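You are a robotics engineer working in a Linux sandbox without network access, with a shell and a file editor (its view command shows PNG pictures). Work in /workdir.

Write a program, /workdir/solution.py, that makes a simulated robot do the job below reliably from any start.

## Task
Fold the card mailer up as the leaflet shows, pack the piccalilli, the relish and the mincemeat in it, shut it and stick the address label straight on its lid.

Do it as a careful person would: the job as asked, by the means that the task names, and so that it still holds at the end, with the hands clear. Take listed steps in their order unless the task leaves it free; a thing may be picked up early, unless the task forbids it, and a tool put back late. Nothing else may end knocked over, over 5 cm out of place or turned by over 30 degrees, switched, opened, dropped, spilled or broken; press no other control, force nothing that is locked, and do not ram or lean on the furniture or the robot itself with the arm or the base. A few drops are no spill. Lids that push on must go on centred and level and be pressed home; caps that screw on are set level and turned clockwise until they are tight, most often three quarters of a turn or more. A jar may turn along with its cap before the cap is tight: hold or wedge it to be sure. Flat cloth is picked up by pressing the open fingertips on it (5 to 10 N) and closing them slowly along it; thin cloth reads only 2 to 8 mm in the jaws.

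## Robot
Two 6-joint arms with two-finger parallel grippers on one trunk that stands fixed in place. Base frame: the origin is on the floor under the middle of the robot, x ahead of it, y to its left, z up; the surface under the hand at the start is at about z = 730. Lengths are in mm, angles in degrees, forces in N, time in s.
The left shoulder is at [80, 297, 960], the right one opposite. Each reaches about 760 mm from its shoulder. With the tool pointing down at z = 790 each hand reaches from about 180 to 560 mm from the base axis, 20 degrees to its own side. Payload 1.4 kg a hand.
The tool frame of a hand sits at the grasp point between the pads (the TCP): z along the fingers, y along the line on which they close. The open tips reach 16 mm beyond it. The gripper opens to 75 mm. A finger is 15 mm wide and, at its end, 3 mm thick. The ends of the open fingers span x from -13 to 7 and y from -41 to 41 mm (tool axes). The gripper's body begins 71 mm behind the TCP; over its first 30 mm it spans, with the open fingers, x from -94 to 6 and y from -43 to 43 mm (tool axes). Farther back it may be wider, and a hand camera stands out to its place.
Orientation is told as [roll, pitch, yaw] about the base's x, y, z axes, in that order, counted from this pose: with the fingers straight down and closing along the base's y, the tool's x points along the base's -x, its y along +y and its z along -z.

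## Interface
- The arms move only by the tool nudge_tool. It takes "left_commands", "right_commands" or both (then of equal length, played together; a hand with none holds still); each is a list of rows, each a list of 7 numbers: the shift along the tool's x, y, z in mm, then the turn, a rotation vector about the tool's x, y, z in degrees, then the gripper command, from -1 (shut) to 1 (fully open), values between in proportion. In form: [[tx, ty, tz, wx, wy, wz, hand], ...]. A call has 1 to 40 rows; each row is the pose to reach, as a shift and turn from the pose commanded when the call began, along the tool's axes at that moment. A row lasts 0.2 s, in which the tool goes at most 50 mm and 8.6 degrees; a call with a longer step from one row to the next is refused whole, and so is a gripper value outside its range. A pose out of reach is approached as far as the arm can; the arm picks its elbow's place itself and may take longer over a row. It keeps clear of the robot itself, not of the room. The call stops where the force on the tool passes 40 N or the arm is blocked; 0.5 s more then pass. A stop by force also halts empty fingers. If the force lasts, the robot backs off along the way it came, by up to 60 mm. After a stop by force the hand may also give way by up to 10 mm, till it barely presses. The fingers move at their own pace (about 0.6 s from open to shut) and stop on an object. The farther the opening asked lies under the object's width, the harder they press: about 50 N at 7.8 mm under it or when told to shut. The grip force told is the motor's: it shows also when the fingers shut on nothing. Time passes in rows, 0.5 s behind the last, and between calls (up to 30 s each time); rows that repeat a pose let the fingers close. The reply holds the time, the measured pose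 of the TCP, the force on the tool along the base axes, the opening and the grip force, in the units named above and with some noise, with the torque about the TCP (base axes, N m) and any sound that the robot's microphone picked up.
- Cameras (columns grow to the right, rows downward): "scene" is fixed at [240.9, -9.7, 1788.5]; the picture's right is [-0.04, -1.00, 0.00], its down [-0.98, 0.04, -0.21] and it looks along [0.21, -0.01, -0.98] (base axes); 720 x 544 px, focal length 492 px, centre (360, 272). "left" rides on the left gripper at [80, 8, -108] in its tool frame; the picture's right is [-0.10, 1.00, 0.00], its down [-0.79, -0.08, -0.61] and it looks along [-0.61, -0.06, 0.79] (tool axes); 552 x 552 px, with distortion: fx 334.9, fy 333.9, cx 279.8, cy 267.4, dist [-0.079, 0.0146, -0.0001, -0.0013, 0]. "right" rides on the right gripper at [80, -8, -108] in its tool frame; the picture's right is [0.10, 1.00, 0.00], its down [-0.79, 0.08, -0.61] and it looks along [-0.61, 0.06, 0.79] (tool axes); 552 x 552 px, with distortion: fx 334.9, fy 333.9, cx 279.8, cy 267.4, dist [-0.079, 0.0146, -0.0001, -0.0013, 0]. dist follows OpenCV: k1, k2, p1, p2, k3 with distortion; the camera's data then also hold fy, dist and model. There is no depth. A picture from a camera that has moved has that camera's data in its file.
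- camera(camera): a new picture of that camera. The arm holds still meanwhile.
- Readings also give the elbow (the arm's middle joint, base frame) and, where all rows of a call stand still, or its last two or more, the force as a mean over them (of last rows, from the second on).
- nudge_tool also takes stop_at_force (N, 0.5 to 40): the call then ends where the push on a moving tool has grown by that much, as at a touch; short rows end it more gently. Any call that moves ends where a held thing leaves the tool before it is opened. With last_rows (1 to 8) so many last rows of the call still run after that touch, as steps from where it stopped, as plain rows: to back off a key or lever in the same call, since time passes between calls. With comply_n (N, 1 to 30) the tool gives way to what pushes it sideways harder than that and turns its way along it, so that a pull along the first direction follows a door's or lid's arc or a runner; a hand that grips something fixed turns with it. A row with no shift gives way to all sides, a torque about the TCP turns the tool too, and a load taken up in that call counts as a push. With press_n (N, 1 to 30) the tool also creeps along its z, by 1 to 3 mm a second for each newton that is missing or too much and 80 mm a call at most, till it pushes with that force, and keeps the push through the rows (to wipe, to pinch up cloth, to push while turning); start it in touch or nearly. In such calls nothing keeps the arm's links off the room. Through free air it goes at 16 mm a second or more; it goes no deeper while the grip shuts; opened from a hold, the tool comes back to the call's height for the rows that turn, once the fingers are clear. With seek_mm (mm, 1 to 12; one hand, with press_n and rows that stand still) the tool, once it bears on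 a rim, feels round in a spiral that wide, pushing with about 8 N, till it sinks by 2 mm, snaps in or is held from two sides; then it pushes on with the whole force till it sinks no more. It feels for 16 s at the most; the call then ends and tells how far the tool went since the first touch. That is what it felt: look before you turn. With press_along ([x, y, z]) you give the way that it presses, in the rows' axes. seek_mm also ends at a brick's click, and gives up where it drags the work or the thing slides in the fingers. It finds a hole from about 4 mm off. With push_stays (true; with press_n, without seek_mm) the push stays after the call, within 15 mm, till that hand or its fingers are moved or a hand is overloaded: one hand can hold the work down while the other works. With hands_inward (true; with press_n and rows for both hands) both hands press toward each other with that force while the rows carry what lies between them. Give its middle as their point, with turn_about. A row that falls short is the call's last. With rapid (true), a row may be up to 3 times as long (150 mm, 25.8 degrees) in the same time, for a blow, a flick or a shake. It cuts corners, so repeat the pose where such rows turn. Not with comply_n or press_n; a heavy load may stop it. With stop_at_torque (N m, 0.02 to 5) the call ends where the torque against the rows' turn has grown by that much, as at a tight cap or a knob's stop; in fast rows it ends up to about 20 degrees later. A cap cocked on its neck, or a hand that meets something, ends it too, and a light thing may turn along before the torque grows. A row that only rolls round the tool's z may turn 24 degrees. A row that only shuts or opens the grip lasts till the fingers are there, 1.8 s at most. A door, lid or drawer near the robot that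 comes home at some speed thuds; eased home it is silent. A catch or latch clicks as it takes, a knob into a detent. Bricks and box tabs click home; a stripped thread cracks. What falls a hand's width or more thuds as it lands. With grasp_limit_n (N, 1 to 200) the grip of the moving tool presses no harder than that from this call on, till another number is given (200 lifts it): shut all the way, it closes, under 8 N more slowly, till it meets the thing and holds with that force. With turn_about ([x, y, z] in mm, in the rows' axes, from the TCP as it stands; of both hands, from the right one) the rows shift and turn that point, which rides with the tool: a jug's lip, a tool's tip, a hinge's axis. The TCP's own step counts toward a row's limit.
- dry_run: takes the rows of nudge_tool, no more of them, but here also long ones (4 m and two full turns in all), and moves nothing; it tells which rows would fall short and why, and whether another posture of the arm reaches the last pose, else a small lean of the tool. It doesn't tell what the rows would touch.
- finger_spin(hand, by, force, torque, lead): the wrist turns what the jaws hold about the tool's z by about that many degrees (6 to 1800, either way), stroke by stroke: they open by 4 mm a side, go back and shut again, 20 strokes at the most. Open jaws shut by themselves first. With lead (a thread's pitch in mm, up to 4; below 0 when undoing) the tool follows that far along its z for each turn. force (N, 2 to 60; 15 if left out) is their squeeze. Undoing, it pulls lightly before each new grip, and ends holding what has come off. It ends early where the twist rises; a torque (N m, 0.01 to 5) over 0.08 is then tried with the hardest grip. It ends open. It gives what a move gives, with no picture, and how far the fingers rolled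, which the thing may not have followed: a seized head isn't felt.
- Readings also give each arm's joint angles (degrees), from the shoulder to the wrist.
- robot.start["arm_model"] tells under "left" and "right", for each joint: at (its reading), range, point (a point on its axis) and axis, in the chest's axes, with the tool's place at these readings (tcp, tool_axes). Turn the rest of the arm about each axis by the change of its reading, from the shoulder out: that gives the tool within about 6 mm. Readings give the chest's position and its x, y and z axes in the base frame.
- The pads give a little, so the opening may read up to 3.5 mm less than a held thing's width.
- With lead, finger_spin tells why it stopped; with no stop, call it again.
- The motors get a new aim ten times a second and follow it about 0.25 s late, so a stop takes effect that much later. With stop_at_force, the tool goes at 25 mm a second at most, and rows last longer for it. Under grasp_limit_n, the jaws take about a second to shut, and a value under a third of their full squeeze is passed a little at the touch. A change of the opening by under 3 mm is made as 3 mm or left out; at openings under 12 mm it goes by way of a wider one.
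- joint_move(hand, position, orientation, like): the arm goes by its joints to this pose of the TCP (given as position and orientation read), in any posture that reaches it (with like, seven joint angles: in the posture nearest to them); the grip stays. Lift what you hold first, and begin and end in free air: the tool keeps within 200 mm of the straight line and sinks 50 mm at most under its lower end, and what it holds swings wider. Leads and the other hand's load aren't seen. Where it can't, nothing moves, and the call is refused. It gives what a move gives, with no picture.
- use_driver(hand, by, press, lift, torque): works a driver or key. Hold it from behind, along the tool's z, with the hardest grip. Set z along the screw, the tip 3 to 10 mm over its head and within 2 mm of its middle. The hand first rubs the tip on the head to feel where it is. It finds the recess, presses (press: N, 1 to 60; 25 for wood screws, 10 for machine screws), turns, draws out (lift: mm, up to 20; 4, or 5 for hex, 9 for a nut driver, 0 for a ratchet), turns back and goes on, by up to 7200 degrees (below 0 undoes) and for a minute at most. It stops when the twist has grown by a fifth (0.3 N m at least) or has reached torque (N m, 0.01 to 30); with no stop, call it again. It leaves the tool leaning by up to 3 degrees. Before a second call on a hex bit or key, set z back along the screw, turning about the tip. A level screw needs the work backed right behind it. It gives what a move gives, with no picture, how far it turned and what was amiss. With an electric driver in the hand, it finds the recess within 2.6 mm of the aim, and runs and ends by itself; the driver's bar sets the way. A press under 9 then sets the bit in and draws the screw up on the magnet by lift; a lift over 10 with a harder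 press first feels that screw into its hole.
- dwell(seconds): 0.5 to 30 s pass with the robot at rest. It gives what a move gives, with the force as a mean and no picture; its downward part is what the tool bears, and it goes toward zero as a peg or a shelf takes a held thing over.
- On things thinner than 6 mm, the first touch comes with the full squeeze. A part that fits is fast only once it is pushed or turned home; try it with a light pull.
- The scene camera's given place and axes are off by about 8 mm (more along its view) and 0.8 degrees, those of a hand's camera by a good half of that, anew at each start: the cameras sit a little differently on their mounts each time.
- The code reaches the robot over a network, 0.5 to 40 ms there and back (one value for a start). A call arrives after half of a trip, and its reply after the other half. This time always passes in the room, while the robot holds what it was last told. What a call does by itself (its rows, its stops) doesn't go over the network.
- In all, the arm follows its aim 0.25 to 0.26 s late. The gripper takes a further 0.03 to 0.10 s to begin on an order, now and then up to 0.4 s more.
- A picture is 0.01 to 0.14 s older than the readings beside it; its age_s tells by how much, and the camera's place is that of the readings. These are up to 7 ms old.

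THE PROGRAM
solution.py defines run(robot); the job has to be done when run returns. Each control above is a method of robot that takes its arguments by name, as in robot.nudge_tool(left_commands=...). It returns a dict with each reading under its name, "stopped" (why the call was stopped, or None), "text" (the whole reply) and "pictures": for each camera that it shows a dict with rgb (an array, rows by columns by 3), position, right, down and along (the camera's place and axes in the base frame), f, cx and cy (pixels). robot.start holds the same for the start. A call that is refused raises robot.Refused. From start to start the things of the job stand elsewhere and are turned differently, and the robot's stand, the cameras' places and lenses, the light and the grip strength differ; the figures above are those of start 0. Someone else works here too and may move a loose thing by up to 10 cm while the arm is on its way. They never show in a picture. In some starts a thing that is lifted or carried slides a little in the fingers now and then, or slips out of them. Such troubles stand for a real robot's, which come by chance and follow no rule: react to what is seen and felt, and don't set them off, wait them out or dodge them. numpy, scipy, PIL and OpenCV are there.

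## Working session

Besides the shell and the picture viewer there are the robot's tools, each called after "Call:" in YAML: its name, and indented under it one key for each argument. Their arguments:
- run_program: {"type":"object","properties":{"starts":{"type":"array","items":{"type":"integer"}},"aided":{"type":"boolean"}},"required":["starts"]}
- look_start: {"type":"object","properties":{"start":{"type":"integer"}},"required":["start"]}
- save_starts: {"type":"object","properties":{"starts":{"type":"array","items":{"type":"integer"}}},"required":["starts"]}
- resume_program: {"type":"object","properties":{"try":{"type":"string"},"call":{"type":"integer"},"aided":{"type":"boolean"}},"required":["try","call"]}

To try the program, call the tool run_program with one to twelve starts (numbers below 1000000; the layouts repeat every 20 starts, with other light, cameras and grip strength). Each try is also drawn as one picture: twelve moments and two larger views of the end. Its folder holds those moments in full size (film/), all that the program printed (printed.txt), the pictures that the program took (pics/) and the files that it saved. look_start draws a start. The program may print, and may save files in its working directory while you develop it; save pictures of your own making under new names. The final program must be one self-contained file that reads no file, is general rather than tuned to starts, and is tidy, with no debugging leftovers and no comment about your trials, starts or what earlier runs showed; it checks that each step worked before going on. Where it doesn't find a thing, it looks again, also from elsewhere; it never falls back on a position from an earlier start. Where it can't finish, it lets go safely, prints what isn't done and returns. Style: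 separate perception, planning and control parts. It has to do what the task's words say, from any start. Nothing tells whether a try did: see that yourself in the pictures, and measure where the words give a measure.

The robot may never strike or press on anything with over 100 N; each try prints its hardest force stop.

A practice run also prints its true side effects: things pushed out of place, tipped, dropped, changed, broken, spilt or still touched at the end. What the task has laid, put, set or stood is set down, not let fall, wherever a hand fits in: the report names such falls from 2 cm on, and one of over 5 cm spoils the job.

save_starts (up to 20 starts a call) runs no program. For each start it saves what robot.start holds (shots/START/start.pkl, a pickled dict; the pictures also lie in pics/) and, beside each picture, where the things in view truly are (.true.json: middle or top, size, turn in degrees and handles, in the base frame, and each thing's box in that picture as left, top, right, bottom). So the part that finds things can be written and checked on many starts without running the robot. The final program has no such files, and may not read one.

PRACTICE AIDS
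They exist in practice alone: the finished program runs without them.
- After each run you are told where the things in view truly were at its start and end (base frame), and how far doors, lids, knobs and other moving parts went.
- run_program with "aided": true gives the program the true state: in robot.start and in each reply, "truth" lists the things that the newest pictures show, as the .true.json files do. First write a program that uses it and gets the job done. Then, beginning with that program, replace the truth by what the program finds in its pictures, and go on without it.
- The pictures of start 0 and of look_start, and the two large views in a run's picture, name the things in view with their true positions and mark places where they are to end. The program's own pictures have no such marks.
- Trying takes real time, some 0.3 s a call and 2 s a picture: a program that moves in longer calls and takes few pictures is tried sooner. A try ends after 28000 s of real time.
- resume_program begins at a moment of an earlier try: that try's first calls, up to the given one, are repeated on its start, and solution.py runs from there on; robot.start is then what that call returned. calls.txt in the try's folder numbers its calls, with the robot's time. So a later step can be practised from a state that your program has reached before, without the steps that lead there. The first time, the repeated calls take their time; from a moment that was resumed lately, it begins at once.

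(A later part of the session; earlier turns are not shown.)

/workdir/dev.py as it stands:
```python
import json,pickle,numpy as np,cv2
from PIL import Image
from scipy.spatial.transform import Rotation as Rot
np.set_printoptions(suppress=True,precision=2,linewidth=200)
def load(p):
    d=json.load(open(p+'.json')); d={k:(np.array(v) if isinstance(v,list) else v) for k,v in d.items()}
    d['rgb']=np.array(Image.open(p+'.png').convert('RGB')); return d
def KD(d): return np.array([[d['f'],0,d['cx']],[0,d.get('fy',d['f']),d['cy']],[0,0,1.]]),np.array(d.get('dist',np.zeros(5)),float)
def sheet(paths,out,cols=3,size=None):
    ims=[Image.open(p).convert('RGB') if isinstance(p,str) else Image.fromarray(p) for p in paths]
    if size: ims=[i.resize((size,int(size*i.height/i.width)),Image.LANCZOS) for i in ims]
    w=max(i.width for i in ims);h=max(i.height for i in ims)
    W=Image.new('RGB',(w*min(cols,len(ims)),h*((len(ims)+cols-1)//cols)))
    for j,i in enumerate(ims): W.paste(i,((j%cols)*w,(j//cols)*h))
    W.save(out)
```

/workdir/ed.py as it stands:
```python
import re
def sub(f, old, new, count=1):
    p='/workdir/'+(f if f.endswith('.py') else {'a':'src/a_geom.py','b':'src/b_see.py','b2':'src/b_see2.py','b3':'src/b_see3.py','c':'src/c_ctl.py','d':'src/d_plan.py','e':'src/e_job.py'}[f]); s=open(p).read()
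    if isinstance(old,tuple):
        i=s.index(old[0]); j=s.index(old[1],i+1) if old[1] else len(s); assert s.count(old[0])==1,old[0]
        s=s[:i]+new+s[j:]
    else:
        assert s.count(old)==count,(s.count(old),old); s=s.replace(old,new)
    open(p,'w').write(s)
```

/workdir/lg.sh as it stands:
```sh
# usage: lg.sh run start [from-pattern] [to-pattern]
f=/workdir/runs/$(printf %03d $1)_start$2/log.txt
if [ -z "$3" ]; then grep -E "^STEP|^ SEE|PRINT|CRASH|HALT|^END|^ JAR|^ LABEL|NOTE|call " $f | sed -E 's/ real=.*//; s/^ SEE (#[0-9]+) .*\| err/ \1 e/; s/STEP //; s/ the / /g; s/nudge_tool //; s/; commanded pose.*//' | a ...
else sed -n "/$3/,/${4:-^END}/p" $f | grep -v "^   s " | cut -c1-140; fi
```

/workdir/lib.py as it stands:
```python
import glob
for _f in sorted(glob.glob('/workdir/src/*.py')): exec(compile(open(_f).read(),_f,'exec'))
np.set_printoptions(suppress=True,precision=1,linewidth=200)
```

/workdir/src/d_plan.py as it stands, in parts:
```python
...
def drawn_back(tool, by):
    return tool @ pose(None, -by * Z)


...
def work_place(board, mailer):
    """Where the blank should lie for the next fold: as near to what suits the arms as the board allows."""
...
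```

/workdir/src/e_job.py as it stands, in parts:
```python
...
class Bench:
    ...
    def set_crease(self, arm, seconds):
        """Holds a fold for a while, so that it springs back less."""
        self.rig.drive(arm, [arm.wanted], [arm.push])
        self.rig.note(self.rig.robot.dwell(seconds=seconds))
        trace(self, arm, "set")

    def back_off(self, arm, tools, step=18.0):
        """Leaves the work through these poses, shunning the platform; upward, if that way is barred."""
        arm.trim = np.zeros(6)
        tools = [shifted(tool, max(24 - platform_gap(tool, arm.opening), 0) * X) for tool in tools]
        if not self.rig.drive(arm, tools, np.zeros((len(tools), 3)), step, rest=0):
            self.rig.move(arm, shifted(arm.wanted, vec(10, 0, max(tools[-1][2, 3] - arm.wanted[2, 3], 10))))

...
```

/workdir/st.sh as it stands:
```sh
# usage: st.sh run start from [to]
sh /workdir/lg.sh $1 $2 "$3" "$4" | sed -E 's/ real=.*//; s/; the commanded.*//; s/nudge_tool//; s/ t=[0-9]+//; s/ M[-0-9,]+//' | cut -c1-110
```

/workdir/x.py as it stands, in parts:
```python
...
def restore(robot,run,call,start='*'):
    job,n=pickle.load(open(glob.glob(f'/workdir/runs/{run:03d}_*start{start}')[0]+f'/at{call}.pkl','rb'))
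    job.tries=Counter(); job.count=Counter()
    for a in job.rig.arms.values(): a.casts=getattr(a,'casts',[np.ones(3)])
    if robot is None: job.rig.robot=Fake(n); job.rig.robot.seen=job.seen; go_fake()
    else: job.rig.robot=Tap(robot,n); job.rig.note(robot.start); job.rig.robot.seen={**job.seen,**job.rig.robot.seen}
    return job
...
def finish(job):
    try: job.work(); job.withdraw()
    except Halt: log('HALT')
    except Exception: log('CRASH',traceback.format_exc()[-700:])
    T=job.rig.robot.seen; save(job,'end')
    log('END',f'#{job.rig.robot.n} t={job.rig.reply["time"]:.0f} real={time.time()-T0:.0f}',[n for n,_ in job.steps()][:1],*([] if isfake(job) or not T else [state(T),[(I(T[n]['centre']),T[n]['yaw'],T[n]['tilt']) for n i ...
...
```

Call:
resume_program:
  try: "080_start24"
  call: 313
  aided: true

```text
start 24: the program ran to its end; ended at 793 s after 24 calls; force stops 0; side effects: parcel front is still touched; parcel right side is still touched; parcel right inner is still touched; picture: runs/086_start24/film.png
truly, at the start (base frame, mm): card mailer middle [308.0, -75.0, 740.0], turned -90.0 degrees; piccalilli middle [305.0, 192.0, 758.0], turned 137.0 degrees; card mailer inside top [312.0, -75.0, 742.0], turned -90.0 degrees; relish middle [237.0, 204.0, 758.0], turned -174.0 degrees; mincemeat middle [543.0, 289.0, 758.0], turned -180.0 degrees; address label middle [424.0, -410.0, 814.0], turned -90.0 degrees; card mailer left inner wall middle [309.0, 101.0, 740.0], turned to -0.0 degrees (shut 90.0, open 0.0); card mailer left wall top middle [309.0, 72.0, 740.0], turned to -0.0 degrees (shut 90.0, open 0.0); card mailer left outer wall middle [308.0, 42.0, 740.0], turned to 0.0 degrees (shut 90.0, open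 0.0); card mailer left back ear middle [385.0, 34.0, 740.0], turned to 0.0 degrees (shut 90.0, open 0.0); card mailer right outer wall middle [308.0, -193.0, 740.0], turned to 0.0 degrees (shut 90.0, open 0.0); card mailer left front ear middle [232.0, 35.0, 740.0], turned to -0.0 degrees (shut 90.0, open 0.0); card mailer right front ear middle [232.0, -185.0, 740.0], turned to -0.0 degrees (shut 90.0, open 0.0); card mailer right wall top middle [308.0, -223.0, 740.0], turned to -0.0 degrees (shut 90.0, open 0.0); card mailer left lid wing middle [464.0, 23.0, 740.0], turned to 0.0 degrees (shut 90.0, open 0.0); card mailer right back ear middle [385.0, -185.0, 740.0], turned to 0.0 degrees (shut 90.0, open 0.0)
truly, at the end (base frame, mm): card mailer middle [359.0, -7.0, 740.0], turned -90.0 degrees; piccalilli middle [493.0, 219.0, 758.0], turned 147.0 degrees; card mailer inside top [363.0, -7.0, 742.0], turned -90.0 degrees; mincemeat middle [543.0, 289.0, 758.0], turned -180.0 degrees; address label middle [424.0, -410.0, 814.0], turned -90.0 degrees; card mailer right front ear middle [329.0, -94.0, 766.0], turned to 90.0 degrees (shut 90.0, open 0.0); card mailer right outer wall middle [359.0, -97.0, 767.0], turned to 90.5 degrees (shut 90.0, open 0.0); card mailer right inner wall middle [359.0, -90.0, 772.0], turned to 121.6 degrees (shut 90.0, open 0.0); card mailer left front ear middle [329.0, 82.0, 766.0], turned to 87.3 degrees (shut 90.0, open 0.0); card mailer right wall top middle [359.0, -94.0, 795.0], turned to 55.4 degrees (shut 90.0, open 0.0); parcel project board middle [376.0, -76.0, 734.0], turned -90.0 degrees; card mailer right back ear middle [393.0, -94.0, 769.0], turned to 90.0 degrees (shut 90.0, open 0.0); card mailer front wall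 middle [307.0, -7.0, 767.0], turned to 89.0 degrees (shut 90.0, open 0.0); card mailer left outer wall middle [359.0, 111.0, 741.0], turned to 1.0 degrees (shut 90.0, open 0.0); card mailer left back ear middle [393.0, 81.0, 769.0], turned to 89.7 degrees (shut 90.0, open 0.0); card mailer left wall top middle [359.0, 141.0, 742.0], turned to 1.1 degrees (shut 90.0, open 0.0)
truly, parts that move: card mailer left inner wall turns from 90 (shut) to 0 (open) degrees: -0 at the start, -0 to 1.1 on the way, 1 at the end; card mailer left wall top turns from 90 (shut) to 0 (open) degrees: -0 at the start, -0 to 1.2 on the way, 1.1 at the end; card mailer left outer wall turns from 90 (shut) to 0 (open) degrees: 0 at the start, 0 to 1 on the way, 1 at the end; card mailer left back ear turns from 90 (shut) to 0 (open) degrees: 0 at the start, 0 to 89.8 on the way, 89.7 at the end; card mailer right outer wall turns from 90 (shut) to 0 (open) degrees: 0 at the start, 0 to 90.5 on the way, 90.5 at the end; card mailer left front ear turns from 90 (shut) to 0 (open) degrees: -0 at the start, -0 to 87.4 on the way, 87.3 at the end; card mailer right front ear turns from 90 (shut) to 0 (open) degrees: -0 at the start, -0 to 90.1 on the way, 90 at the end; card mailer right wall top turns from 90 (shut) to 0 (open) degrees: -0 at the start, -0 to 55.4 on the way, 55.4 at the end
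```

```bash
cd /workdir && sh st.sh 86 24 took | grep -o "^ *[a-z]* \|bw=.*" | tr '\n' ' '; python - <<'E'
from dev import sheet
import cv2
sheet([cv2.imread(f'runs/086_start24/sq_{h}.png')[60:360,130:430,::-1] for h in('left','right')],'v/s.png',2,500)
E
```

```text
  took  bw=77 fw=90 lbe=90 lfe=87 lid=2 rfe=90   carry    carry     roll  bw=74 rbe=85 row=77    roll     roll     roll     roll     roll  bw=75 rbe=89 rin=110 row=89 rwt=43    roll    squeeze  bw=76 rbe=90 rin=124 row=90 rwt=55    call    rub  bw=79 rin=122 
```

View /workdir/v/s.png

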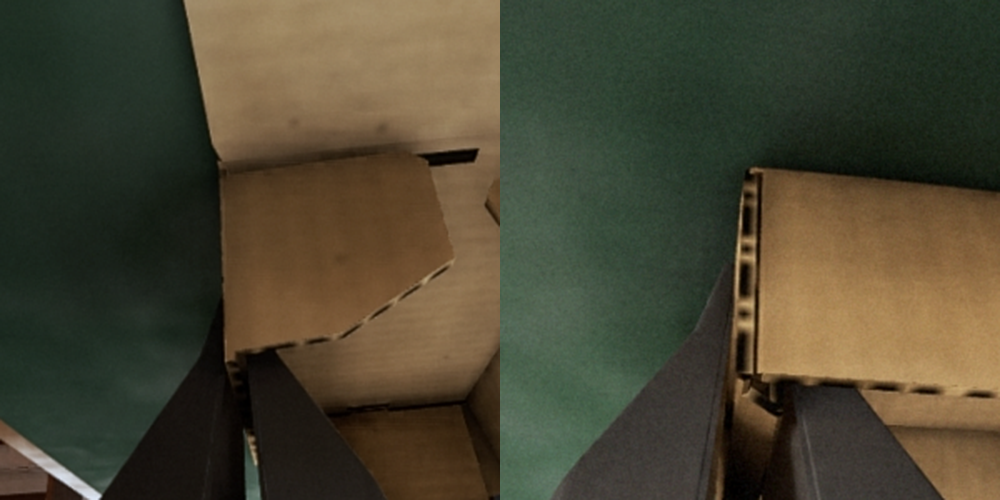

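```bash
cd /workdir && python - <<'E'
from ed import sub
sub('e','''angle["back wall"] < 79, self.right_back_wall''','''angle["back wall"] < (76 if righted else 84), self.right_back_wall''')
sub('e','''        place = work_place(self.board, mailer)
        steps = [''','''        righted = self.tries["right the back wall"] > self.tries["fold the right wall"]
        place = work_place(self.board, mailer)
        steps = [''')
sub('e','''        self.set_crease(arm, 2)
        self.back_off(arm, [tools[0], drawn_back(tools[0], 40)])''','''        self.set_crease(arm, 10)
        self.back_off(arm, [tools[0], drawn_back(tools[0], 40)], 6)''')
E
cat > solution.py <<'E'
import sys; sys.path.insert(0,'/workdir')
from x import *
def run(robot):
    HALT.update({('fold the right wall',2),'lean the lid back'}); finish(restore(robot,80,313,24))
E
```

```text
(no output)
```

Call:
resume_program:
  try: "080_start24"
  call: 313
  aided: true

```text
start 24: the program ran to its end; ended at 971 s after 97 calls; force stops 0; side effects: none; picture: runs/087_start24/film.png
truly, at the start (base frame, mm): card mailer middle [308.0, -75.0, 740.0], turned -90.0 degrees; piccalilli middle [305.0, 192.0, 758.0], turned 137.0 degrees; card mailer inside top [312.0, -75.0, 742.0], turned -90.0 degrees; relish middle [237.0, 204.0, 758.0], turned -174.0 degrees; mincemeat middle [543.0, 289.0, 758.0], turned -180.0 degrees; address label middle [424.0, -410.0, 814.0], turned -90.0 degrees; card mailer left inner wall middle [309.0, 101.0, 740.0], turned to -0.0 degrees (shut 90.0, open 0.0); card mailer left wall top middle [309.0, 72.0, 740.0], turned to -0.0 degrees (shut 90.0, open 0.0); card mailer left outer wall middle [308.0, 42.0, 740.0], turned to 0.0 degrees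 (shut 90.0, open 0.0); card mailer left back ear middle [385.0, 34.0, 740.0], turned to 0.0 degrees (shut 90.0, open 0.0); card mailer right outer wall middle [308.0, -193.0, 740.0], turned to 0.0 degrees (shut 90.0, open 0.0); card mailer left front ear middle [232.0, 35.0, 740.0], turned to -0.0 degrees (shut 90.0, open 0.0); card mailer right front ear middle [232.0, -185.0, 740.0], turned to -0.0 degrees (shut 90.0, open 0.0); card mailer right wall top middle [308.0, -223.0, 740.0], turned to -0.0 degrees (shut 90.0, open 0.0); card mailer left lid wing middle [464.0, 23.0, 740.0], turned to 0.0 degrees (shut 90.0, open 0.0); card mailer right back ear middle [385.0, -185.0, 740.0], turned to 0.0 degrees (shut 90.0, open 0.0)
truly, at the end (base frame, mm): card mailer middle [348.0, -2.0, 740.0], turned -89.0 degrees; piccalilli middle [493.0, 219.0, 758.0], turned 147.0 degrees; card mailer inside top [352.0, -2.0, 742.0], turned -89.0 degrees; relish middle [340.0, 266.0, 758.0], turned -104.0 degrees; mincemeat middle [543.0, 289.0, 758.0], turned -180.0 degrees; address label middle [424.0, -410.0, 814.0], turned -90.0 degrees; card mailer left lid wing middle [407.0, 98.0, 844.0], turned to -0.4 degrees (shut 90.0, open 0.0); card mailer right lid wing middle [410.0, -99.0, 844.0], turned to 5.0 degrees (shut 90.0, open 0.0); card mailer tuck flap middle [414.0, -1.0, 915.0], turned to -0.0 degrees (shut 90.0, open 0.0); card mailer right inner wall middle [350.0, -108.0, 798.0], turned to 73.3 degrees (shut 90.0, open 0.0); card mailer right wall top middle [350.0, -130.0, 782.0], turned to 32.1 degrees (shut 90.0, open 0.0); card mailer lid middle [409.0, -1.0, 843.0], turned to 3.2 degrees (shut 90.0, open 0.0); card mailer left front ear middle [306.0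, 86.0, 772.0], turned to 87.3 degrees (shut 90.0, open 0.0); card mailer right front ear middle [310.0, -90.0, 772.0], turned to 89.8 degrees (shut 90.0, open 0.0); card mailer left back ear middle [378.0, 86.0, 768.0], turned to 89.6 degrees (shut 90.0, open 0.0); card mailer right outer wall middle [350.0, -111.0, 760.0], turned to 46.0 degrees (shut 90.0, open 0.0)
truly, parts that move: card mailer left inner wall turns from 90 (shut) to 0 (open) degrees: -0 at the start, -0 to 1.1 on the way, 1 at the end; card mailer left wall top turns from 90 (shut) to 0 (open) degrees: -0 at the start, -0 to 1.2 on the way, 1.1 at the end; card mailer left outer wall turns from 90 (shut) to 0 (open) degrees: 0 at the start, 0 to 2.5 on the way, 0.8 at the end; card mailer left back ear turns from 90 (shut) to 0 (open) degrees: 0 at the start, 0 to 89.8 on the way, 89.6 at the end; card mailer right outer wall turns from 90 (shut) to 0 (open) degrees: 0 at the start, 0 to 90.5 on the way, 46 at the end; card mailer left front ear turns from 90 (shut) to 0 (open) degrees: -0 at the start, -0 to 87.4 on the way, 87.3 at the end; card mailer right front ear turns from 90 (shut) to 0 (open) degrees: -0 at the start, -0 to 90.8 on the way, 89.8 at the end; card mailer right wall top turns from 90 (shut) to 0 (open) degrees: -0 at the start, -0 to 60.3 on the way, 32.1 at the end
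```

```bash
cd /workdir && sh st.sh 87 24 STEP | grep -v "plan\|JAR\|call.*left the" | head -34; grep "^   s " runs/087_start24/log.txt
```

```text
STEP right the back wall #313
  hold l -24,21,3 m -2,1,0 F 0,0,-13 w0 y-91 t0 bw=79 fw=78 lbe=90 lfe=87 lid=2 rbe=75 rfe=90
  set r 54,-52,82 m 7,3,0 F -3,-1,0 w0 
 SEE #328 y-90 t0 bw=83 fw=72 lbe=90 lfe=87 lid=3 rfe=90 rin=73 rlw=5 row=44 rwt=31 | err -1,-1,0 tf~4 rwt~46 
STEP fold the right wall #328
  took l -48,57,21 m 3,-3,2 F 0,0,-1 w2 y-90 bw=80 fw=89 lid=3
  carry l -51,57,21 m 0,-3,2 F 0,0,-1 w2 fw=90
  carry l -51,58,21 m 1,-2,2 F 0,0,-5 w2 lid=2 rbe=76 rlw=5 row=47 rwt=31
   roll r -24,-101,44 m -2,8,9 F 1,1,-2 w75 bw=76 lid=3 rbe=86 row=79
   roll r -22,-93,31 m -1,1,-3 F 1,2,-1 w75 rbe=89 row=89
   roll r -21,-92,35 m 0,2,3 F 1,2,-1 w60 rbe=91 rfe=91 row=90 rwt=30
   roll r -15,-94,30 m 6,1,2 F 0,1,-2 w46 y-89 rbe=88 rin=77 row=86 rwt=33
   roll r -15,-96,18 m 7,-2,1 F 0,-1,-3 w43 bw=77 rin=100
   roll r -23,-100,4 m -2,-6,-3 F 0,-1,-2 w40 rbe=89 rin=109 row=89 rwt=45
   roll r -24,-91,3 m -3,3,-2 F 0,-1,-2 w27 y-90 rin=116 row=90 rwt=44
  squeeze r -25,-85,3 m -4,0,-3 F 0,0,1 w8 bw=78 rbe=90 rfe=90 rin=123 rwt=56
  rub r -26,-89,3 m -5,-4,-3 F 0,0,-3 w10 bw=80 rin=120 rwt=59
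  squeeze r -25,-89,3 m -6,0,-3 F 0,0,1 w8 rin=121 rwt=58
  rub r -20,-86,6 m 0,2,0 F 0,-1,-3 w10 y-89 fw=89 rin=120
  squeeze r -20,-88,5 m -1,0,-1 F 0,0,1 w8 rwt=60
  firm r -23,-87,10 m -4,1,-2 F 0,-1,-15 w9 y-90 rin=119
  squeeze r -24,-89,9 m -2,0,3 F 2,0,-3 w8 rin=121 rwt=58
   call 365  right hand out of reach, approached as far as the arm can: row 8 (row 8: the arm would meet the r
  firm r -26,-90,13 m 0,0,0 F 0,0,-1 w9 rin=120 rwt=60
  squeeze r -24,-88,15 m -3,0,9 F 2,1,-8 w8 bw=81 rwt=59
   call 377  right hand out of reach, approached as far as the arm can: row 9 (row 9: the arm would meet the r
  firm r -25,-91,14 m 0,0,0 F 0,0,-1 w8 fw=90 rwt=60
  released r -38,-89,77 m 7,2,1 F -1,0,0 w30 bw=80 rbe=79 rin=74 row=51 rwt=32
  pressed r -13,-86,57 m 0,1,0 F 0,0,-13 w6 lid=2 rbe=83 rin=84 row=50 rwt=35
 SEE #395 y-90 t0 bw=80 fw=81 lfe=87 lid=2 rbe=78 rfe=90 rin=73 rlw=5 row=50 rwt=32 | err 0,-1,0 rwt~54 rin~58
STEP right the back wall #395
  hold l -25,21,2 m -3,2,0 F 1,0,-13 w0 fw=77 rbe=78
  set r 53,-58,80 m 6,-3,-2 F -3,0,0 w0 
 SEE #410 y-89 t0 bw=83 fw=68 lbe=90 lfe=87 lid=3 rfe=90 rin=73 rlw=5 row=46 rwt=32 | err 0,0,0 tf~4 rwt~49 ri
   s t=780 r 66,-57,76 m 5,-2,-6 F -1,0,1 w0 bw=85 fw=77 rbe=80 rin=73 rlw=7
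   s t=781 r 54,-53,83 m 7,2,0 F -2,0,0 w0 bw=92 lid=5 rbe=88
   s t=944 r 63,-50,87 m 3,5,5 F -1,-1,0 w0 bw=86 lid=3 rbe=82 rin=73
   s t=945 r 54,-58,74 m 6,-3,-9 F -2,-1,1 w0 bw=92 lid=4 rbe=88 rwt=32
```

```bash
cd /workdir && ls && wc -l src/*.py && cat src/e_job.py
```

```text
__pycache__
all.sh
build.py
col.py
dev.py
dev_solution.py
ed.py
fj.py
fm.py
last.sh
lay.py
lg.sh
lib.py
ob.py
pics
runs
sh.py
shots
solution.py
src
src_080
st.sh
start0
sw.py
t.py
t2.py
tab.py
tab2.py
v
x.py
   321 src/a_geom.py
   267 src/b_see.py
   222 src/b_see2.py
   152 src/b_see3.py
   259 src/c_ctl.py
   678 src/d_plan.py
   853 src/e_job.py
  2752 total


# ======================================================================
# The job
# ======================================================================

class Bench:
    """What is known of the things on the table, and the looks and moves that all steps share."""

    def __init__(self, robot):
        self.rig = Rig(robot)
        self.left, self.right = self.rig.left, self.rig.right
        self.mailer = self.board = self.feeder = self.label = self.grip_offset = self.carried = None
        self.jars, self.idle, self.tries = {}, {self.left, self.right}, Counter()

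    # ------------------------------------------------------------------ looking

    def park(self, *arms):
        self.rig.play({arm: by_joints(arm, arm.wanted, park_pose(arm)) for arm in arms})

    def spot_blank(self):
        """Roughly where the flat blank lies, by the fixed camera or else by those of the hands."""
        def search(view):
            return find_blank(view, CARD_Z, (370, -50), 280, np.arange(-30, 30.1, 2))

        found = [search(self.rig.look_at_scene())]
        for arm in (self.left, self.right):
            if max(score for _, score in found) < 0.35:
                self.rig.travel(arm, viewpoint(vec(400, -50, CARD_Z), 420, -60 * arm.side, 55))
                found.append(search(self.rig.look(arm)))
                self.park(arm)
        blank, score = max(found, key=lambda f: f[1])
        trace_note("blank", [f[1] for f in found])
        if score < 0.15:
            raise Trouble("the flat mailer is nowhere to be seen")
        return blank

    def sight_blank(self, arm, blank):
        """Takes pictures of the blank from many sides for the hand's calibration."""
        views, arm.cal.sightings = [], []
        for tool in survey_poses(arm, blank):
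            self.rig.travel(arm, tool)
            views.append(self.rig.look(arm))
            arm.cal.add(views[-1], arm.q, arm.lead, blank)
        ends = [finger_tip(views, arm.cal.given_mount, end) for end in Calibration.FINGER_ENDS]
        if all(end is not None for end in ends):
            arm.cal.ends = (views[0], np.array(ends))
        self.park(arm)

    def survey(self):
        """Finds the blank, and learns from it where the hands and their cameras truly are."""
        arms = (self.left, self.right)
        self.park(*arms)
        for _ in range(3):
            blank = self.spot_blank()
            for arm in arms:
                self.sight_blank(arm, blank)
            blank = calibrate([arm.cal for arm in arms], blank)
            for arm in arms:
                arm.wanted = arm.pose
            trace_note("agreeing", [arm.cal.agreeing(blank) for arm in arms])
            if all(arm.cal.agreeing(blank) >= 9 for arm in arms):
                self.mailer = Mailer(blank)
                return
        raise Trouble("the pictures of the flat mailer do not agree")

    def look_down(self, arm, aim, distance, headings=range(-90, 91, 15)):
        self.go(arm, view_from_above(arm, aim, distance, self.room(), headings), 75)
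        self.idle.add(arm)
        return self.rig.look(arm)

    def look_round(self, spots):
        return [self.look_down(self.nearer_arm(spot), spot, 400) for spot in spots]

    def look_everywhere(self):
        return self.look_round(apply(self.board.frame, [(x, y, 0) for y in (-400, -180, 400, 200, 0) for x in (-120, 150)]))

    def explore(self):
        """Finds the board, the label and the jars."""
        views = self.look_round([self.mailer.point("base", x, y, 0) for y in (-320, 320) for x in (0, 190)])
        self.board = find_board(views, self.mailer.place)
        if not (self.see_label(views) or self.see_label(self.look_everywhere())):
            raise Trouble("the label is nowhere to be seen")
        for name in JARS:
            self.see_jar(views, name)
        for name in set(JARS) - set(self.jars):
            self.locate(name)

    def see_label(self, views):
        label = find_label(views, FEEDER_Z)
        if label is not None:
            self.label, self.feeder = label, Block(label, (-8, 113), (-60, 58), (BOARD_Z - FEEDER_Z, 0))
        return label is not None

    def see_jar(self, views, name, fallen=False, worst=np.inf, beyond=0.0):
        """Notes where a jar is, and whether it is packed there, if the pictures show it well enough and beyond this
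        distance from where it was; returns the misfit."""
        jar, misfit = find_jar(views, name, self.board, self.feeder, self.mailer, fallen)
        if misfit < worst and not (beyond and np.linalg.norm((jar - self.jars[name])[:3, 3]) < beyond):
            within = inverse(self.mailer.place) @ jar
            contents = {other: spot for other, spot in self.mailer.contents.items() if other != name}
            self.jars[name] = jar
            if all(is_locked(self.mailer, side) for side in SIDES) and well_packed(name, within):
                contents[name] = within[:2, 3]
                del self.jars[name]
            self.mailer = self.mailer.filled(contents)
        return misfit

    def locate(self, name):
        """Looks for a jar where it was last seen, else everywhere; and from two more sides if it does not stand plainly."""
        def close_look(*headings):
            place = apply(self.jars[name], JAR_GRIP)
            return self.look_down(self.nearer_arm(place), place, 300, *headings)

        views = [close_look()] if name in self.jars else []
        misfit = self.see_jar(views, name)
        if misfit == np.inf and self.see_jar(self.look_everywhere(), name) == np.inf:
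            raise Trouble(f"the {name} is nowhere to be seen")
        if misfit > 8 and name in self.jars:
            self.see_jar(views + [close_look(range(-120, -29, 15)), close_look(range(15, 121, 15))], name, fallen=True)

    def watch(self, arms):
        """Pictures of the mailer from these hands."""
        goals = {arm: watch_pose(arm, self.mailer) for arm in arms}
        for arm in sorted(goals, key=lambda arm: -self.elbow_room(arm, goals[arm])):
            if np.linalg.norm(untwist(inverse(arm.wanted) @ goals[arm])) > 25:
                self.go(arm, goals[arm], 75)
            self.idle.add(arm)
        return [self.rig.look(arm) for arm in arms]

    def observe(self, expected=None, arms=None):
        """Sees how the mailer lies, and whether its creases have the angles expected."""
        before, self.mailer = self.mailer, self.mailer.bent(expected or {})
        for _ in range(3):
            views = self.watch(arms or (self.left, self.right))
            if self.see_mailer(views, before):
                break
        else:
            raise Trouble("the mailer cannot be made out")
        for name in list(self.jars):
            self.see_jar(views, name, worst=5, beyond=50)

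    def see_mailer(self, views, before):
        fit = MailerFit(views, self.board)
        found = fit.find([self.mailer, before.moved(self.mailer.place)])
        plain = fit.agreement(found) > 0.6
        trace_fit(fit.agreement(found))
        self.mailer = found if plain else self.mailer.moved(found.place)
        return plain

    # ------------------------------------------------------------------ moving and holding

    def things(self):
        """Points on the loose jars, the label's feeder and the leaflet behind the board."""
        points = [apply(jar, JAR_POINTS) for jar in self.jars.values()] + [np.zeros((0, 3))]
        if self.board is not None:
            foot = self.board.frame @ pose(turn(Y, 30), (self.board.half[0] + 26) * X)
            points.append(Block(foot, (0, 10), (-230, 230), (0, 290)).edges(20))
        if self.feeder is not None:
            points.append(self.feeder.edges(12))
        return np.vstack(points)

    def room(self):
        return Room([self.mailer], self.things())

    def nearer_arm(self, point):
        return self.left if point[1] > -60 else self.right

    def stance(self, arm):
        return Stance(arm, arm.straining(arm.wanted, arm.push), arm.opening)

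    def elbow_room(self, arm, *tools):
        return arms_margin(arm, np.array(tools), 75.0, self.stance(self.rig.other(arm))).min()

    def make_room(self, arm, *tools):
        """Stows the other arm if it stands idle in the way."""
        if self.rig.other(arm) in self.idle and self.elbow_room(arm, *tools) < 12:
            self.stow(self.rig.other(arm))

    def go(self, arm, goal, width, load=0.0):
        """Moves a hand through free air; a load is the radius of what it holds."""
        self.idle.discard(arm)
        self.make_room(arm, goal)
        for _ in range(3):
            path = plan_route(arm, goal, width, self.room(), self.stance(self.rig.other(arm)), load)
            arm.opening, arm.trim = arm.opening if load else width, np.zeros(6)
            if self.rig.play({arm: path}, rest=1) or np.linalg.norm(untwist(inverse(arm.wanted) @ goal)) < 12:
                return
            self.rig.move(arm, shifted(arm.wanted, vec(12, 8 * arm.side, 12)))
        raise Trouble(f"the {arm.hand} hand is held up on its way")

    def stow(self, arm):
        self.go(arm, park_pose(arm), arm.opening)
        self.idle.add(arm)

    def stroke(self, arm, touches, turns=ANY_WAY, **ways):
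        return Stroke(arm, touches, turns, self.things(), **ways)

    def plan_hold(self, strokes, holds):
        """The pose of the hand that holds the mailer down, and the poses of the other hand's strokes beside it."""
        holder = self.rig.other(strokes[0].arm)
        holder.tip = fingertip(0, 0)
        room = Room([touch.mailer for stroke in strokes for touch in stroke.touches], self.things())
        best = (np.inf, None, None)
        for hold, cost in holding_poses(holder, holds, room):
            if cost < best[0]:
                stance = Stance(holder, holder.straining(hold, -holds.force * Z), holds.width)
                paths, costs = zip(*(stroke.best(stance) for stroke in strokes))
                best = min(best, (cost + sum(costs), hold, paths), key=lambda plan: plan[0])
        if best[1] is None:
            raise Trouble("there is no room for both hands at the mailer")
        trace_plan(holder, best[0], [best[1]], *best[2])
        return best[1:]

    def hold(self, arm, tool, force, width=0.0):
        arm.tip = fingertip(0, 0)
        self.go(arm, shifted(tool, 22 * Z), width)
        self.rig.drive(arm, [shifted(tool, 4 * Z), tool, tool], [0 * Z, -Z, -force * Z])
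        trace(self, arm, "hold")

    def let_go(self, arm, away=25 * Z):
        arm.trim = np.zeros(6)
        self.rig.drive(arm, [arm.wanted, shifted(arm.wanted, away)], [0 * Z, 0 * Z], rest=0)

    def reach(self, arm, touches, tools, step=12.0):
        """Moves a finger through these touches."""
        arm.tip, arm.opening = fingertip(touches[-1].width, touches[-1].finger, touches[-1].depth), touches[-1].width
        self.rig.drive(arm, tools, [t.push for t in touches], step)

    def sweep(self, arm, touches, tools, step=9.0):
        """Pushes a panel through these touches, as hard as it takes to keep to the way."""
        for touch, tool in zip(touches, tools):
            self.reach(arm, [touch], [tool], step)
            trace(self, arm, " s")
            if np.linalg.norm(arm.miss) > 2:
                arm.insist()

    def set_crease(self, arm, seconds):
        """Holds a fold for a while, so that it springs back less."""
        self.rig.drive(arm, [arm.wanted], [arm.push])
        self.rig.note(self.rig.robot.dwell(seconds=seconds))
        trace(self, arm, "set")

    def back_off(self, arm, tools, step=18.0):
        """Leaves the work through these poses, shunning the platform; upward, if that way is barred."""
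        arm.trim = np.zeros(6)
        tools = [shifted(tool, max(24 - platform_gap(tool, arm.opening), 0) * X) for tool in tools]
        if not self.rig.drive(arm, tools, np.zeros((len(tools), 3)), step, rest=0):
            self.rig.move(arm, shifted(arm.wanted, vec(10, 0, max(tools[-1][2, 3] - arm.wanted[2, 3], 10))))

    def release(self, arm, width, back):
        """Opens the fingers, wider than what they hold in any case, and draws them back."""
        self.rig.grip(arm, min(max(width, round(arm.width) + 14), 75), rows=1, grasp_limit_n=200)
        self.back_off(arm, [drawn_back(arm.wanted, back / 2), drawn_back(arm.wanted, back)])

    # ------------------------------------------------------------------ moving the mailer

    def push_blank(self):
        """Pushes the flat blank away by its front edge, with the open fingertips lightly on the board."""
        mailer = self.mailer
        arm, by = self.nearer_arm(mailer.place[:3, 3]), (min(work_place(self.board, mailer)[0, 3], 336) - mailer.place[0, 3]) * X
        arm.tip = vec(-8, 0, 16)
        tools = np.array([mailer.place @ pose(axes, vec(-114, 0, -THICK) - axes @ arm.tip)
                          for axes in postures([0], range(0, 51, 5), [180])])
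        tool = tools[(strain(arm, tools, 70.0, self.room()) + 0.1 * lean_of(tools[:, :3, :3])).argmin()]
        trace_plan(arm, strain(arm, tools, 70.0, self.room()).min(), [tool])
        self.go(arm, shifted(tool, vec(8, 0, 18)), 70)
        self.rig.drive(arm, [shifted(tool, 8 * Z), tool, shifted(tool, by + 10 * X)], [0 * Z, -3 * Z, 2 * X - 3 * Z], 6, rest=3)
        trace(self, arm, "pushed")
        self.let_go(arm, vec(-8, 0, 3))
        self.let_go(arm)
        self.mailer = mailer.moved(shifted(mailer.place, by))
        self.observe()

    def take_wall(self, arm, tool):
        """Grips a wall; the front wall comes upright thereby."""
        mailer = self.mailer
        arm.tip = fingertip(0, 0)
        astride = shifted(tool, mailer.direction("base", -X) * 24 * math.cos(math.radians(mailer.angles["front wall"])))
        self.go(arm, drawn_back(astride, 55), 28 if mailer.contents else 56)
        self.rig.drive(arm, [astride], [0 * Z])
        self.rig.move(arm, tool, width=20, step=4)
        self.rig.grip(arm, 0, grasp_limit_n=32)
        along = unit(np.cross(Z, tool[:3, 1]))
        self.mailer, self.grip_offset = mailer.bent({"front wall": 90}), along * (arm.miss @ along)
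        trace(self, arm, "took")

    def drift(self, holder):
        """How far the mailer has gone from its place with the hand that grips it."""
        return (holder.miss - self.grip_offset) * (1, 1, 0)

    def carry(self, arm, place, force=0.0):
        """Moves the mailer, which this hand holds, to a place."""
        tool = place @ inverse(self.mailer.place) @ arm.wanted
        self.make_room(arm, tool)
        self.rig.drive(arm, [tool], [-force * Z], step=8, swing=2)
< truncated lines 336-595 >
...lank lies, and will lie while it is folded."""
        shapes = (self.mailer.bent(angles) for angles in ({}, {"back wall": 45}, {"front wall": 90, "back wall": 90}))
        return [self.mailer.place] + [work_place(self.board, shape) for shape in shapes]

    def jar_moves(self, arm, name, goal):
        """The poses in which to take a jar and to set it down at a goal, and their cost."""
        jar = self.jars.pop(name)
        room = self.room()
        self.jars[name] = jar
        (picks, first), (places, second) = jar_grasps(arm, jar, 64, room), jar_grasps(arm, goal, 56, room)
        best = (first + second).argmin()
        trace_plan(arm, first[best] + second[best], [picks[best], places[best]])
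        return picks[best], places[best], first[best] + second[best]

    def take_jar(self, arm, name, pick):
        """Grips a jar and lifts it a little; returns by how much it sits off the grasp point, in the tool's axes."""
        rig, planned = self.rig, self.jars[name]
        arm.tip = 0 * Z
        self.go(arm, drawn_back(pick, 65), 64)
        rig.settle(arm, 2)
        standing, view = planned[2, 2] > 0.7 and planned[2, 3] < CARD_Z + 20, rig.look(arm)
        lost = standing and self.see_jar([view], name, worst=25) == np.inf
        moved = apply(self.jars.get(name, planned), JAR_GRIP) - apply(planned, JAR_GRIP)
        sight = unit(planned[:3, 3] - view.pose[:3, 3])
        off = (moved - sight * (moved @ sight)) * (1, 1, 0)
        if lost or np.linalg.norm(moved) > 22 or np.linalg.norm(off) > 14:
            raise Trouble(f"the {name} is no longer where it was")
        pick = shifted(pick, off)
        rig.creep(arm, [drawn_back(pick, 40), drawn_back(pick, 18), pick])
        rig.grip(arm, 0, grasp_limit_n=30)
        trace(self, arm, "gripped")
        off = -arm.miss @ pick[:3, :3] * (1, 0, 1)
        self.carried = (arm, pick)
        self.jars.pop(name, None)
        rig.move(arm, shifted(pick, (BOARD_Z + 18 - min(planned[2, 3], BOARD_Z)) * Z), step=8)
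        self.check_held(arm, name)
        return off

    def check_held(self, arm, name):
        if arm.width < 30:
            self.carried, self.jars[name] = None, pose(None, (*self.rig.last_stop(arm)[:2], BOARD_Z))
            raise Trouble(f"the {name} is not in the hand")

    def set_jar_down(self, arm, place):
        self.rig.drive(arm, [place], [-3 * Z], 8, rest=3)
        trace(self, arm, "set")
        self.rig.grip(arm, 52, grasp_limit_n=200)
        self.carried = None
        self.back_off(arm, [shifted(place, 40 * Z), drawn_back(shifted(place, 40 * Z), 30)])

    def move_aside(self, name):
        self.locate(name)
        arm = self.nearer_arm(self.jars[name][:3, 3])
        goal = free_spot(arm, self.jars[name], self.board, self.places(), self.things())
        pick, place, cost = self.jar_moves(arm, name, goal)
        if not np.isfinite(cost):
            raise Trouble(f"the {name} is out of reach")
        place = place @ pose(None, -self.take_jar(arm, name, pick))
        self.go(arm, shifted(place, 16 * Z), 42, 33)
        self.check_held(arm, name)
        self.set_jar_down(arm, place)
        self.jars[name] = goal
        self.idle.add(arm)
        self.see_jar([self.rig.look(arm)], name)

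    def pack(self, name):
        self.locate(name)
        if name not in self.jars:
            return
        rig, arm, mailer = self.rig, self.nearer_arm(self.jars[name][:3, 3]), self.mailer
        goal = mailer.place @ pose(None, (*JAR_SLOTS[name], 0))
        pick, place, cost = self.jar_moves(arm, name, goal)
        if cost > 60 or over_edge(self.board, self.jars[name][:3, 3]):
            return self.move_aside(name)
        self.make_room(arm, place, shifted(place, 68 * Z))
        place = place @ pose(None, -self.take_jar(arm, name, pick))
        beside = shifted(place, mailer.direction("base", Y) * (arm.side * 140 - JAR_SLOTS[name][1]))
        if abs(apply(inverse(mailer.place), arm.at)[1]) > 200:
            self.go(arm, shifted(beside, 24 * Z), 42, 33)
            self.check_held(arm, name)
            rig.move(arm, shifted(beside, 66 * Z), shifted(place, 66 * Z))
        else:
            self.go(arm, shifted(place, 66 * Z), 42, 33)
        rig.settle(arm)
        self.check_held(arm, name)
        rig.creep(arm, [shifted(place, height * Z) for height in (56, 45, 28, 12)])
        self.check_held(arm, name)
        self.set_jar_down(arm, place)
        self.jars[name], view = goal, rig.look(arm)
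        for each in [name, *mailer.contents]:
            self.see_jar([view], each, worst=12)
        self.observe()

    # ------------------------------------------------------------------ shutting

    def twist(self, arm, tools):
        """Grips a flap, folds it through these poses, and lets it go half way back."""
        rig = self.rig
        arm.tip = fingertip(0, 0)
        self.go(arm, drawn_back(tools[0], 45), 48)
        rig.move(arm, tools[0], step=12)
        rig.settle(arm, 2)
        rig.grip(arm, 0)
        trace(self, arm, "gripped")
        rig.drive(arm, tools[1:], np.zeros((len(tools) - 1, 3)), rest=4)
        trace(self, arm, "twisted")
        self.back_off(arm, tools[-2:1:-1])
        self.release(arm, 30, 45)
        trace(self, arm, "off")

    def fold_wing(self, side):
        arm, name = self.rig.arms[side], side + " lid wing"
        holder = self.rig.other(arm)
        there = self.mailer.moved(packing_place(self.board, -20) if side == "left" else SHUTTING_PLACE)
        strokes = [self.stroke(arm, *wing_plough(there, side), upright=0, turning=6)]
        if there.angles[name] < 40:
            shapes = [there.bent({name: angle}) for angle in np.linspace(max(there.angles[name], 16), 114, 6)]
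            strokes.append(Twist(arm, name, there, shapes, self.things()))
        paths = self.bring(holder, there, strokes, ["front", "side"], 14)
        self.carry(holder, there.place, 14)
        self.observe(arms=[arm])
        tools, *twisting = [[self.mailer.frames["lid"] @ inverse(there.frames["lid"]) @ tool for tool in path] for path in paths]
        if twisting:
            self.twist(arm, *twisting)
            self.mailer = self.mailer.bent({name: 58})
        self.go(arm, drawn_back(tools[0], 15), 36)
        self.sweep(arm, strokes[0].touches, tools)
        self.rig.move(arm, shifted(tools[-1], self.mailer.direction("lid", -4 * Z)), width=22, rest=4)
        self.set_crease(arm, 3)
        self.rig.move(arm, shifted(arm.wanted, self.mailer.direction("lid", 15 * Z)), width=70, step=5, rest=1)
        self.release(arm, 70, 85)
        trace(self, arm, "off")
        self.put_down(holder)
        self.observe({name: 90})

    def fold_tuck(self):
        arm, holder, mailer = self.right, self.left, self.mailer
        shapes = [mailer.bent({"lid": lid, "tuck flap": tuck})
                  for lid, tuck in np.linspace((mailer.angles["lid"], max(mailer.angles["tuck flap"], 16)), (-42, 108), 6)]
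        hold, (tools,) = self.plan_hold([Twist(arm, "tuck flap", mailer, shapes, self.things())], by_rim(mailer, "left", 14))
        self.hold(holder, hold, 14)
        self.twist(arm, tools)
        self.let_go(holder)
        self.observe({"tuck flap": 57})

    def shut(self):
        arm, holder, mailer = self.right, self.left, self.mailer
        stroke = self.stroke(arm, *shutting_stroke(mailer, -20, 1), turning=22)
        hold, (tools,) = self.plan_hold([stroke], by_rim(mailer, "left", 16))
        touches, last = stroke.touches, -len(SHUTTING)
        self.go(arm, shifted(tools[0], 30 * Z), 36)
        self.hold(holder, hold, 16)
        self.reach(arm, touches[:1], tools[:1])
        self.rig.settle(arm, 2)
        self.sweep(arm, touches[1:last], tools[1:last])
        for touch, tool in zip(touches[last:], tools[last:]):
            self.reach(arm, [touch], [tool], 6)
            trace(self, arm, " down")
        self.rig.drive(arm, tools[-1:], [-14 * Z], rest=4)
        self.set_crease(arm, 5)
        self.let_go(arm)
        self.let_go(holder)
        self.observe({"lid": 90, "tuck flap": 90})

    # ------------------------------------------------------------------ the label

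    def take_label(self):
        rig, arm = self.rig, self.right
        if not (self.see_label([self.look_down(arm, self.label[:3, 3], 230)]) or self.see_label(self.look_everywhere())):
            raise Trouble("the label is not on its feeder")
        grasp, back = shifted(self.label @ LABEL_GRASP, 4 * Z), self.label[:3, :3] @ -heading(LABEL_HEADING)
        arm.tip = fingertip(0, 0)
        self.go(arm, shifted(grasp, 50 * back), 44)
        rig.settle(arm)
        rig.creep(arm, [shifted(grasp, far * back) for far in (30, 14, 0)])
        trace(self, arm, "at")
        rig.grip(arm, 0)
        rig.move(arm, shifted(grasp, vec(-5, 0, 45)), step=5)
        trace(self, arm, "got")

    def stick_label(self):
        """One hand lays the label on the lid; the other holds it there while the first draws out from under it."""
        rig, arm, helper, mailer = self.rig, self.right, self.left, self.mailer
        laid = mailer.place @ shifted(LABEL_GRASP, LABEL_SPOT)
        axes = mailer.place[:3, :3] @ tool_axes(-70, 25, -70)
        presses = [pose(axes, apply(mailer.place, LABEL_SPOT + (x, y, 2)) - axes @ fingertip(0, 0))
                   for x, y in ((18, 25), (0, 0), (-18, -28), (18, -28), (-18, 28))]
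        self.take_label()
        self.go(arm, shifted(laid, 50 * Z), 0, 40)
        rig.settle(arm)
        self.see_held_label(self.watch([helper]))
        rig.move(arm, shifted(laid, 5 * Z), step=4)
        rig.grip(arm, 8)
        self.hold(helper, presses[0], 8)
        rig.move(arm, shifted(arm.wanted, mailer.direction("base", 6 * Z - 40 * heading(30))), step=3)
        self.stow(arm)
        for tool in presses[1:]:
            rig.drive(helper, [helper.wanted, shifted(helper.wanted, 10 * Z), shifted(tool, 10 * Z), tool, tool],
                      [0 * Z] * 4 + [-10 * Z], rest=3)
        self.let_go(helper)
        self.observe()
        top = mailer.point("base", *LABEL_SPOT)
        label = find_label(self.watch([helper]) + [self.look_down(arm, top, 260)], top[2])
        if label is None:
            raise Trouble("the label is not on the lid")
        self.label = label
        trace_note("label", untwist(inverse(self.mailer.place) @ label).round(1))

    def see_held_label(self, views):
        label, seen = fit_label(views[0], self.right.pose @ LABEL_IN_HAND, vec(6, 6, 3, 6, 6, 6))
        trace_note("held", untwist(inverse(self.right.pose @ LABEL_IN_HAND) @ label).round(1), round(seen, 2))
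        if seen < 0.4:
            raise Trouble("the label is not in the hand")

    # ------------------------------------------------------------------ the order of the steps

    def steps(self):
        """What is still to be done, in its order: the name and the action of each step."""
        mailer, angle = self.mailer, self.mailer.angles
        locked = {side: is_locked(mailer, side) for side in SIDES}
        flat, shut = angle["back wall"] < 25, angle["lid"] > 82
        righted = self.tries["right the back wall"] > self.tries["fold the right wall"]
        place = work_place(self.board, mailer)
        steps = [(f"move the {name} aside", flat and in_the_way(jar[:3, 3], self.places()), self.move_aside, name)
                 for name, jar in self.jars.items()]
        steps += [("push the blank", angle["front wall"] < 6 and mailer.place[0, 3] < 321, self.push_blank),
                  ("raise the front edge", angle["front wall"] < 6, self.raise_front_edge),
                  ("raise the lid", flat, self.raise_lid),
                  ("fold the front wall", angle["front wall"] < 62, self.fold_front_wall),
                  ("draw the blank", angle["back wall"] < 62 and astray(mailer.place, place), self.draw_blank),
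                  ("fold the back wall", angle["back wall"] < 62, self.fold_back_wall)]
        steps += [(f"fold the {side} ears", not locked[side] and open_ears(mailer, side), self.fold_ears, side)
                  for side in ("right", "left")]
        steps += [("right the back wall", angle["back wall"] < (76 if righted else 84), self.right_back_wall),
                  ("fold the right wall", not locked["right"], self.fold_first_side),
                  ("lean the lid back", angle["lid"] > -15 and self.jars, self.lean_lid_back),
                  ("fold the left wall", not locked["left"], self.fold_second_side)]
        steps += [(f"pack the {name}", name not in mailer.contents, self.pack, name) for name in JARS]
        steps += [(f"fold the {side} wing", not shut and angle[side + " lid wing"] < 80, self.fold_wing, side) for side in SIDES]
        steps += [("fold the tuck flap", not shut and angle["tuck flap"] < 40, self.fold_tuck),
                  ("shut the lid", not shut, self.shut),
                  ("stick the label on", np.linalg.norm((self.label - mailer.place)[:2, 3]) > 100, self.stick_label)]
        return [(name, partial(*action)) for name, needed, *action in steps if needed]

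    def retreat(self):
        """Puts back a jar that is being carried, lets go of the card and takes both hands off it."""
        for arm in {self.left, self.right} - self.idle:
            try:
                if self.carried and self.carried[0] is arm:
                    pick = self.carried[1]
                    self.rig.move(arm, shifted(arm.wanted, 40 * Z), shifted(pick, 70 * Z), shifted(pick, 16 * Z))
                    self.set_jar_down(arm, pick)
                else:
                    self.back_off(arm, [arm.wanted])
                    self.release(arm, 0, 45)
            except Trouble:
                arm.restart()

    def work(self):
        """Does the first step that is still to be done, and again, till none is left or one keeps failing."""
        unsure = False
        while self.steps():
            name, action = self.steps()[0]
            self.tries[name] += 1
            if self.tries[name] > 12:
                return
            try:
                if unsure:
                    unsure = False
                    self.observe()
                else:
                    trace_step(self, name)
                    action()
            except Trouble as trouble:
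                print(f"Could not {name}: {trouble}.")
                self.retreat()
                unsure = True

    def withdraw(self):
        for arm in (self.left, self.right):
            try:
                self.stow(arm)
            except Trouble as trouble:
                print(f"Could not stow a hand: {trouble}.")


def run(robot):
    job = Job(robot)
    try:
        job.survey()
        job.explore()
    except Trouble as trouble:
        print(f"Nothing is done: {trouble}.")
        return
    job.work()
    job.withdraw()
    left = [name for name, _ in job.steps()]
    print("Not done: " + "; ".join(left) + "." if left else "The mailer is folded, packed, shut and labelled.")
```

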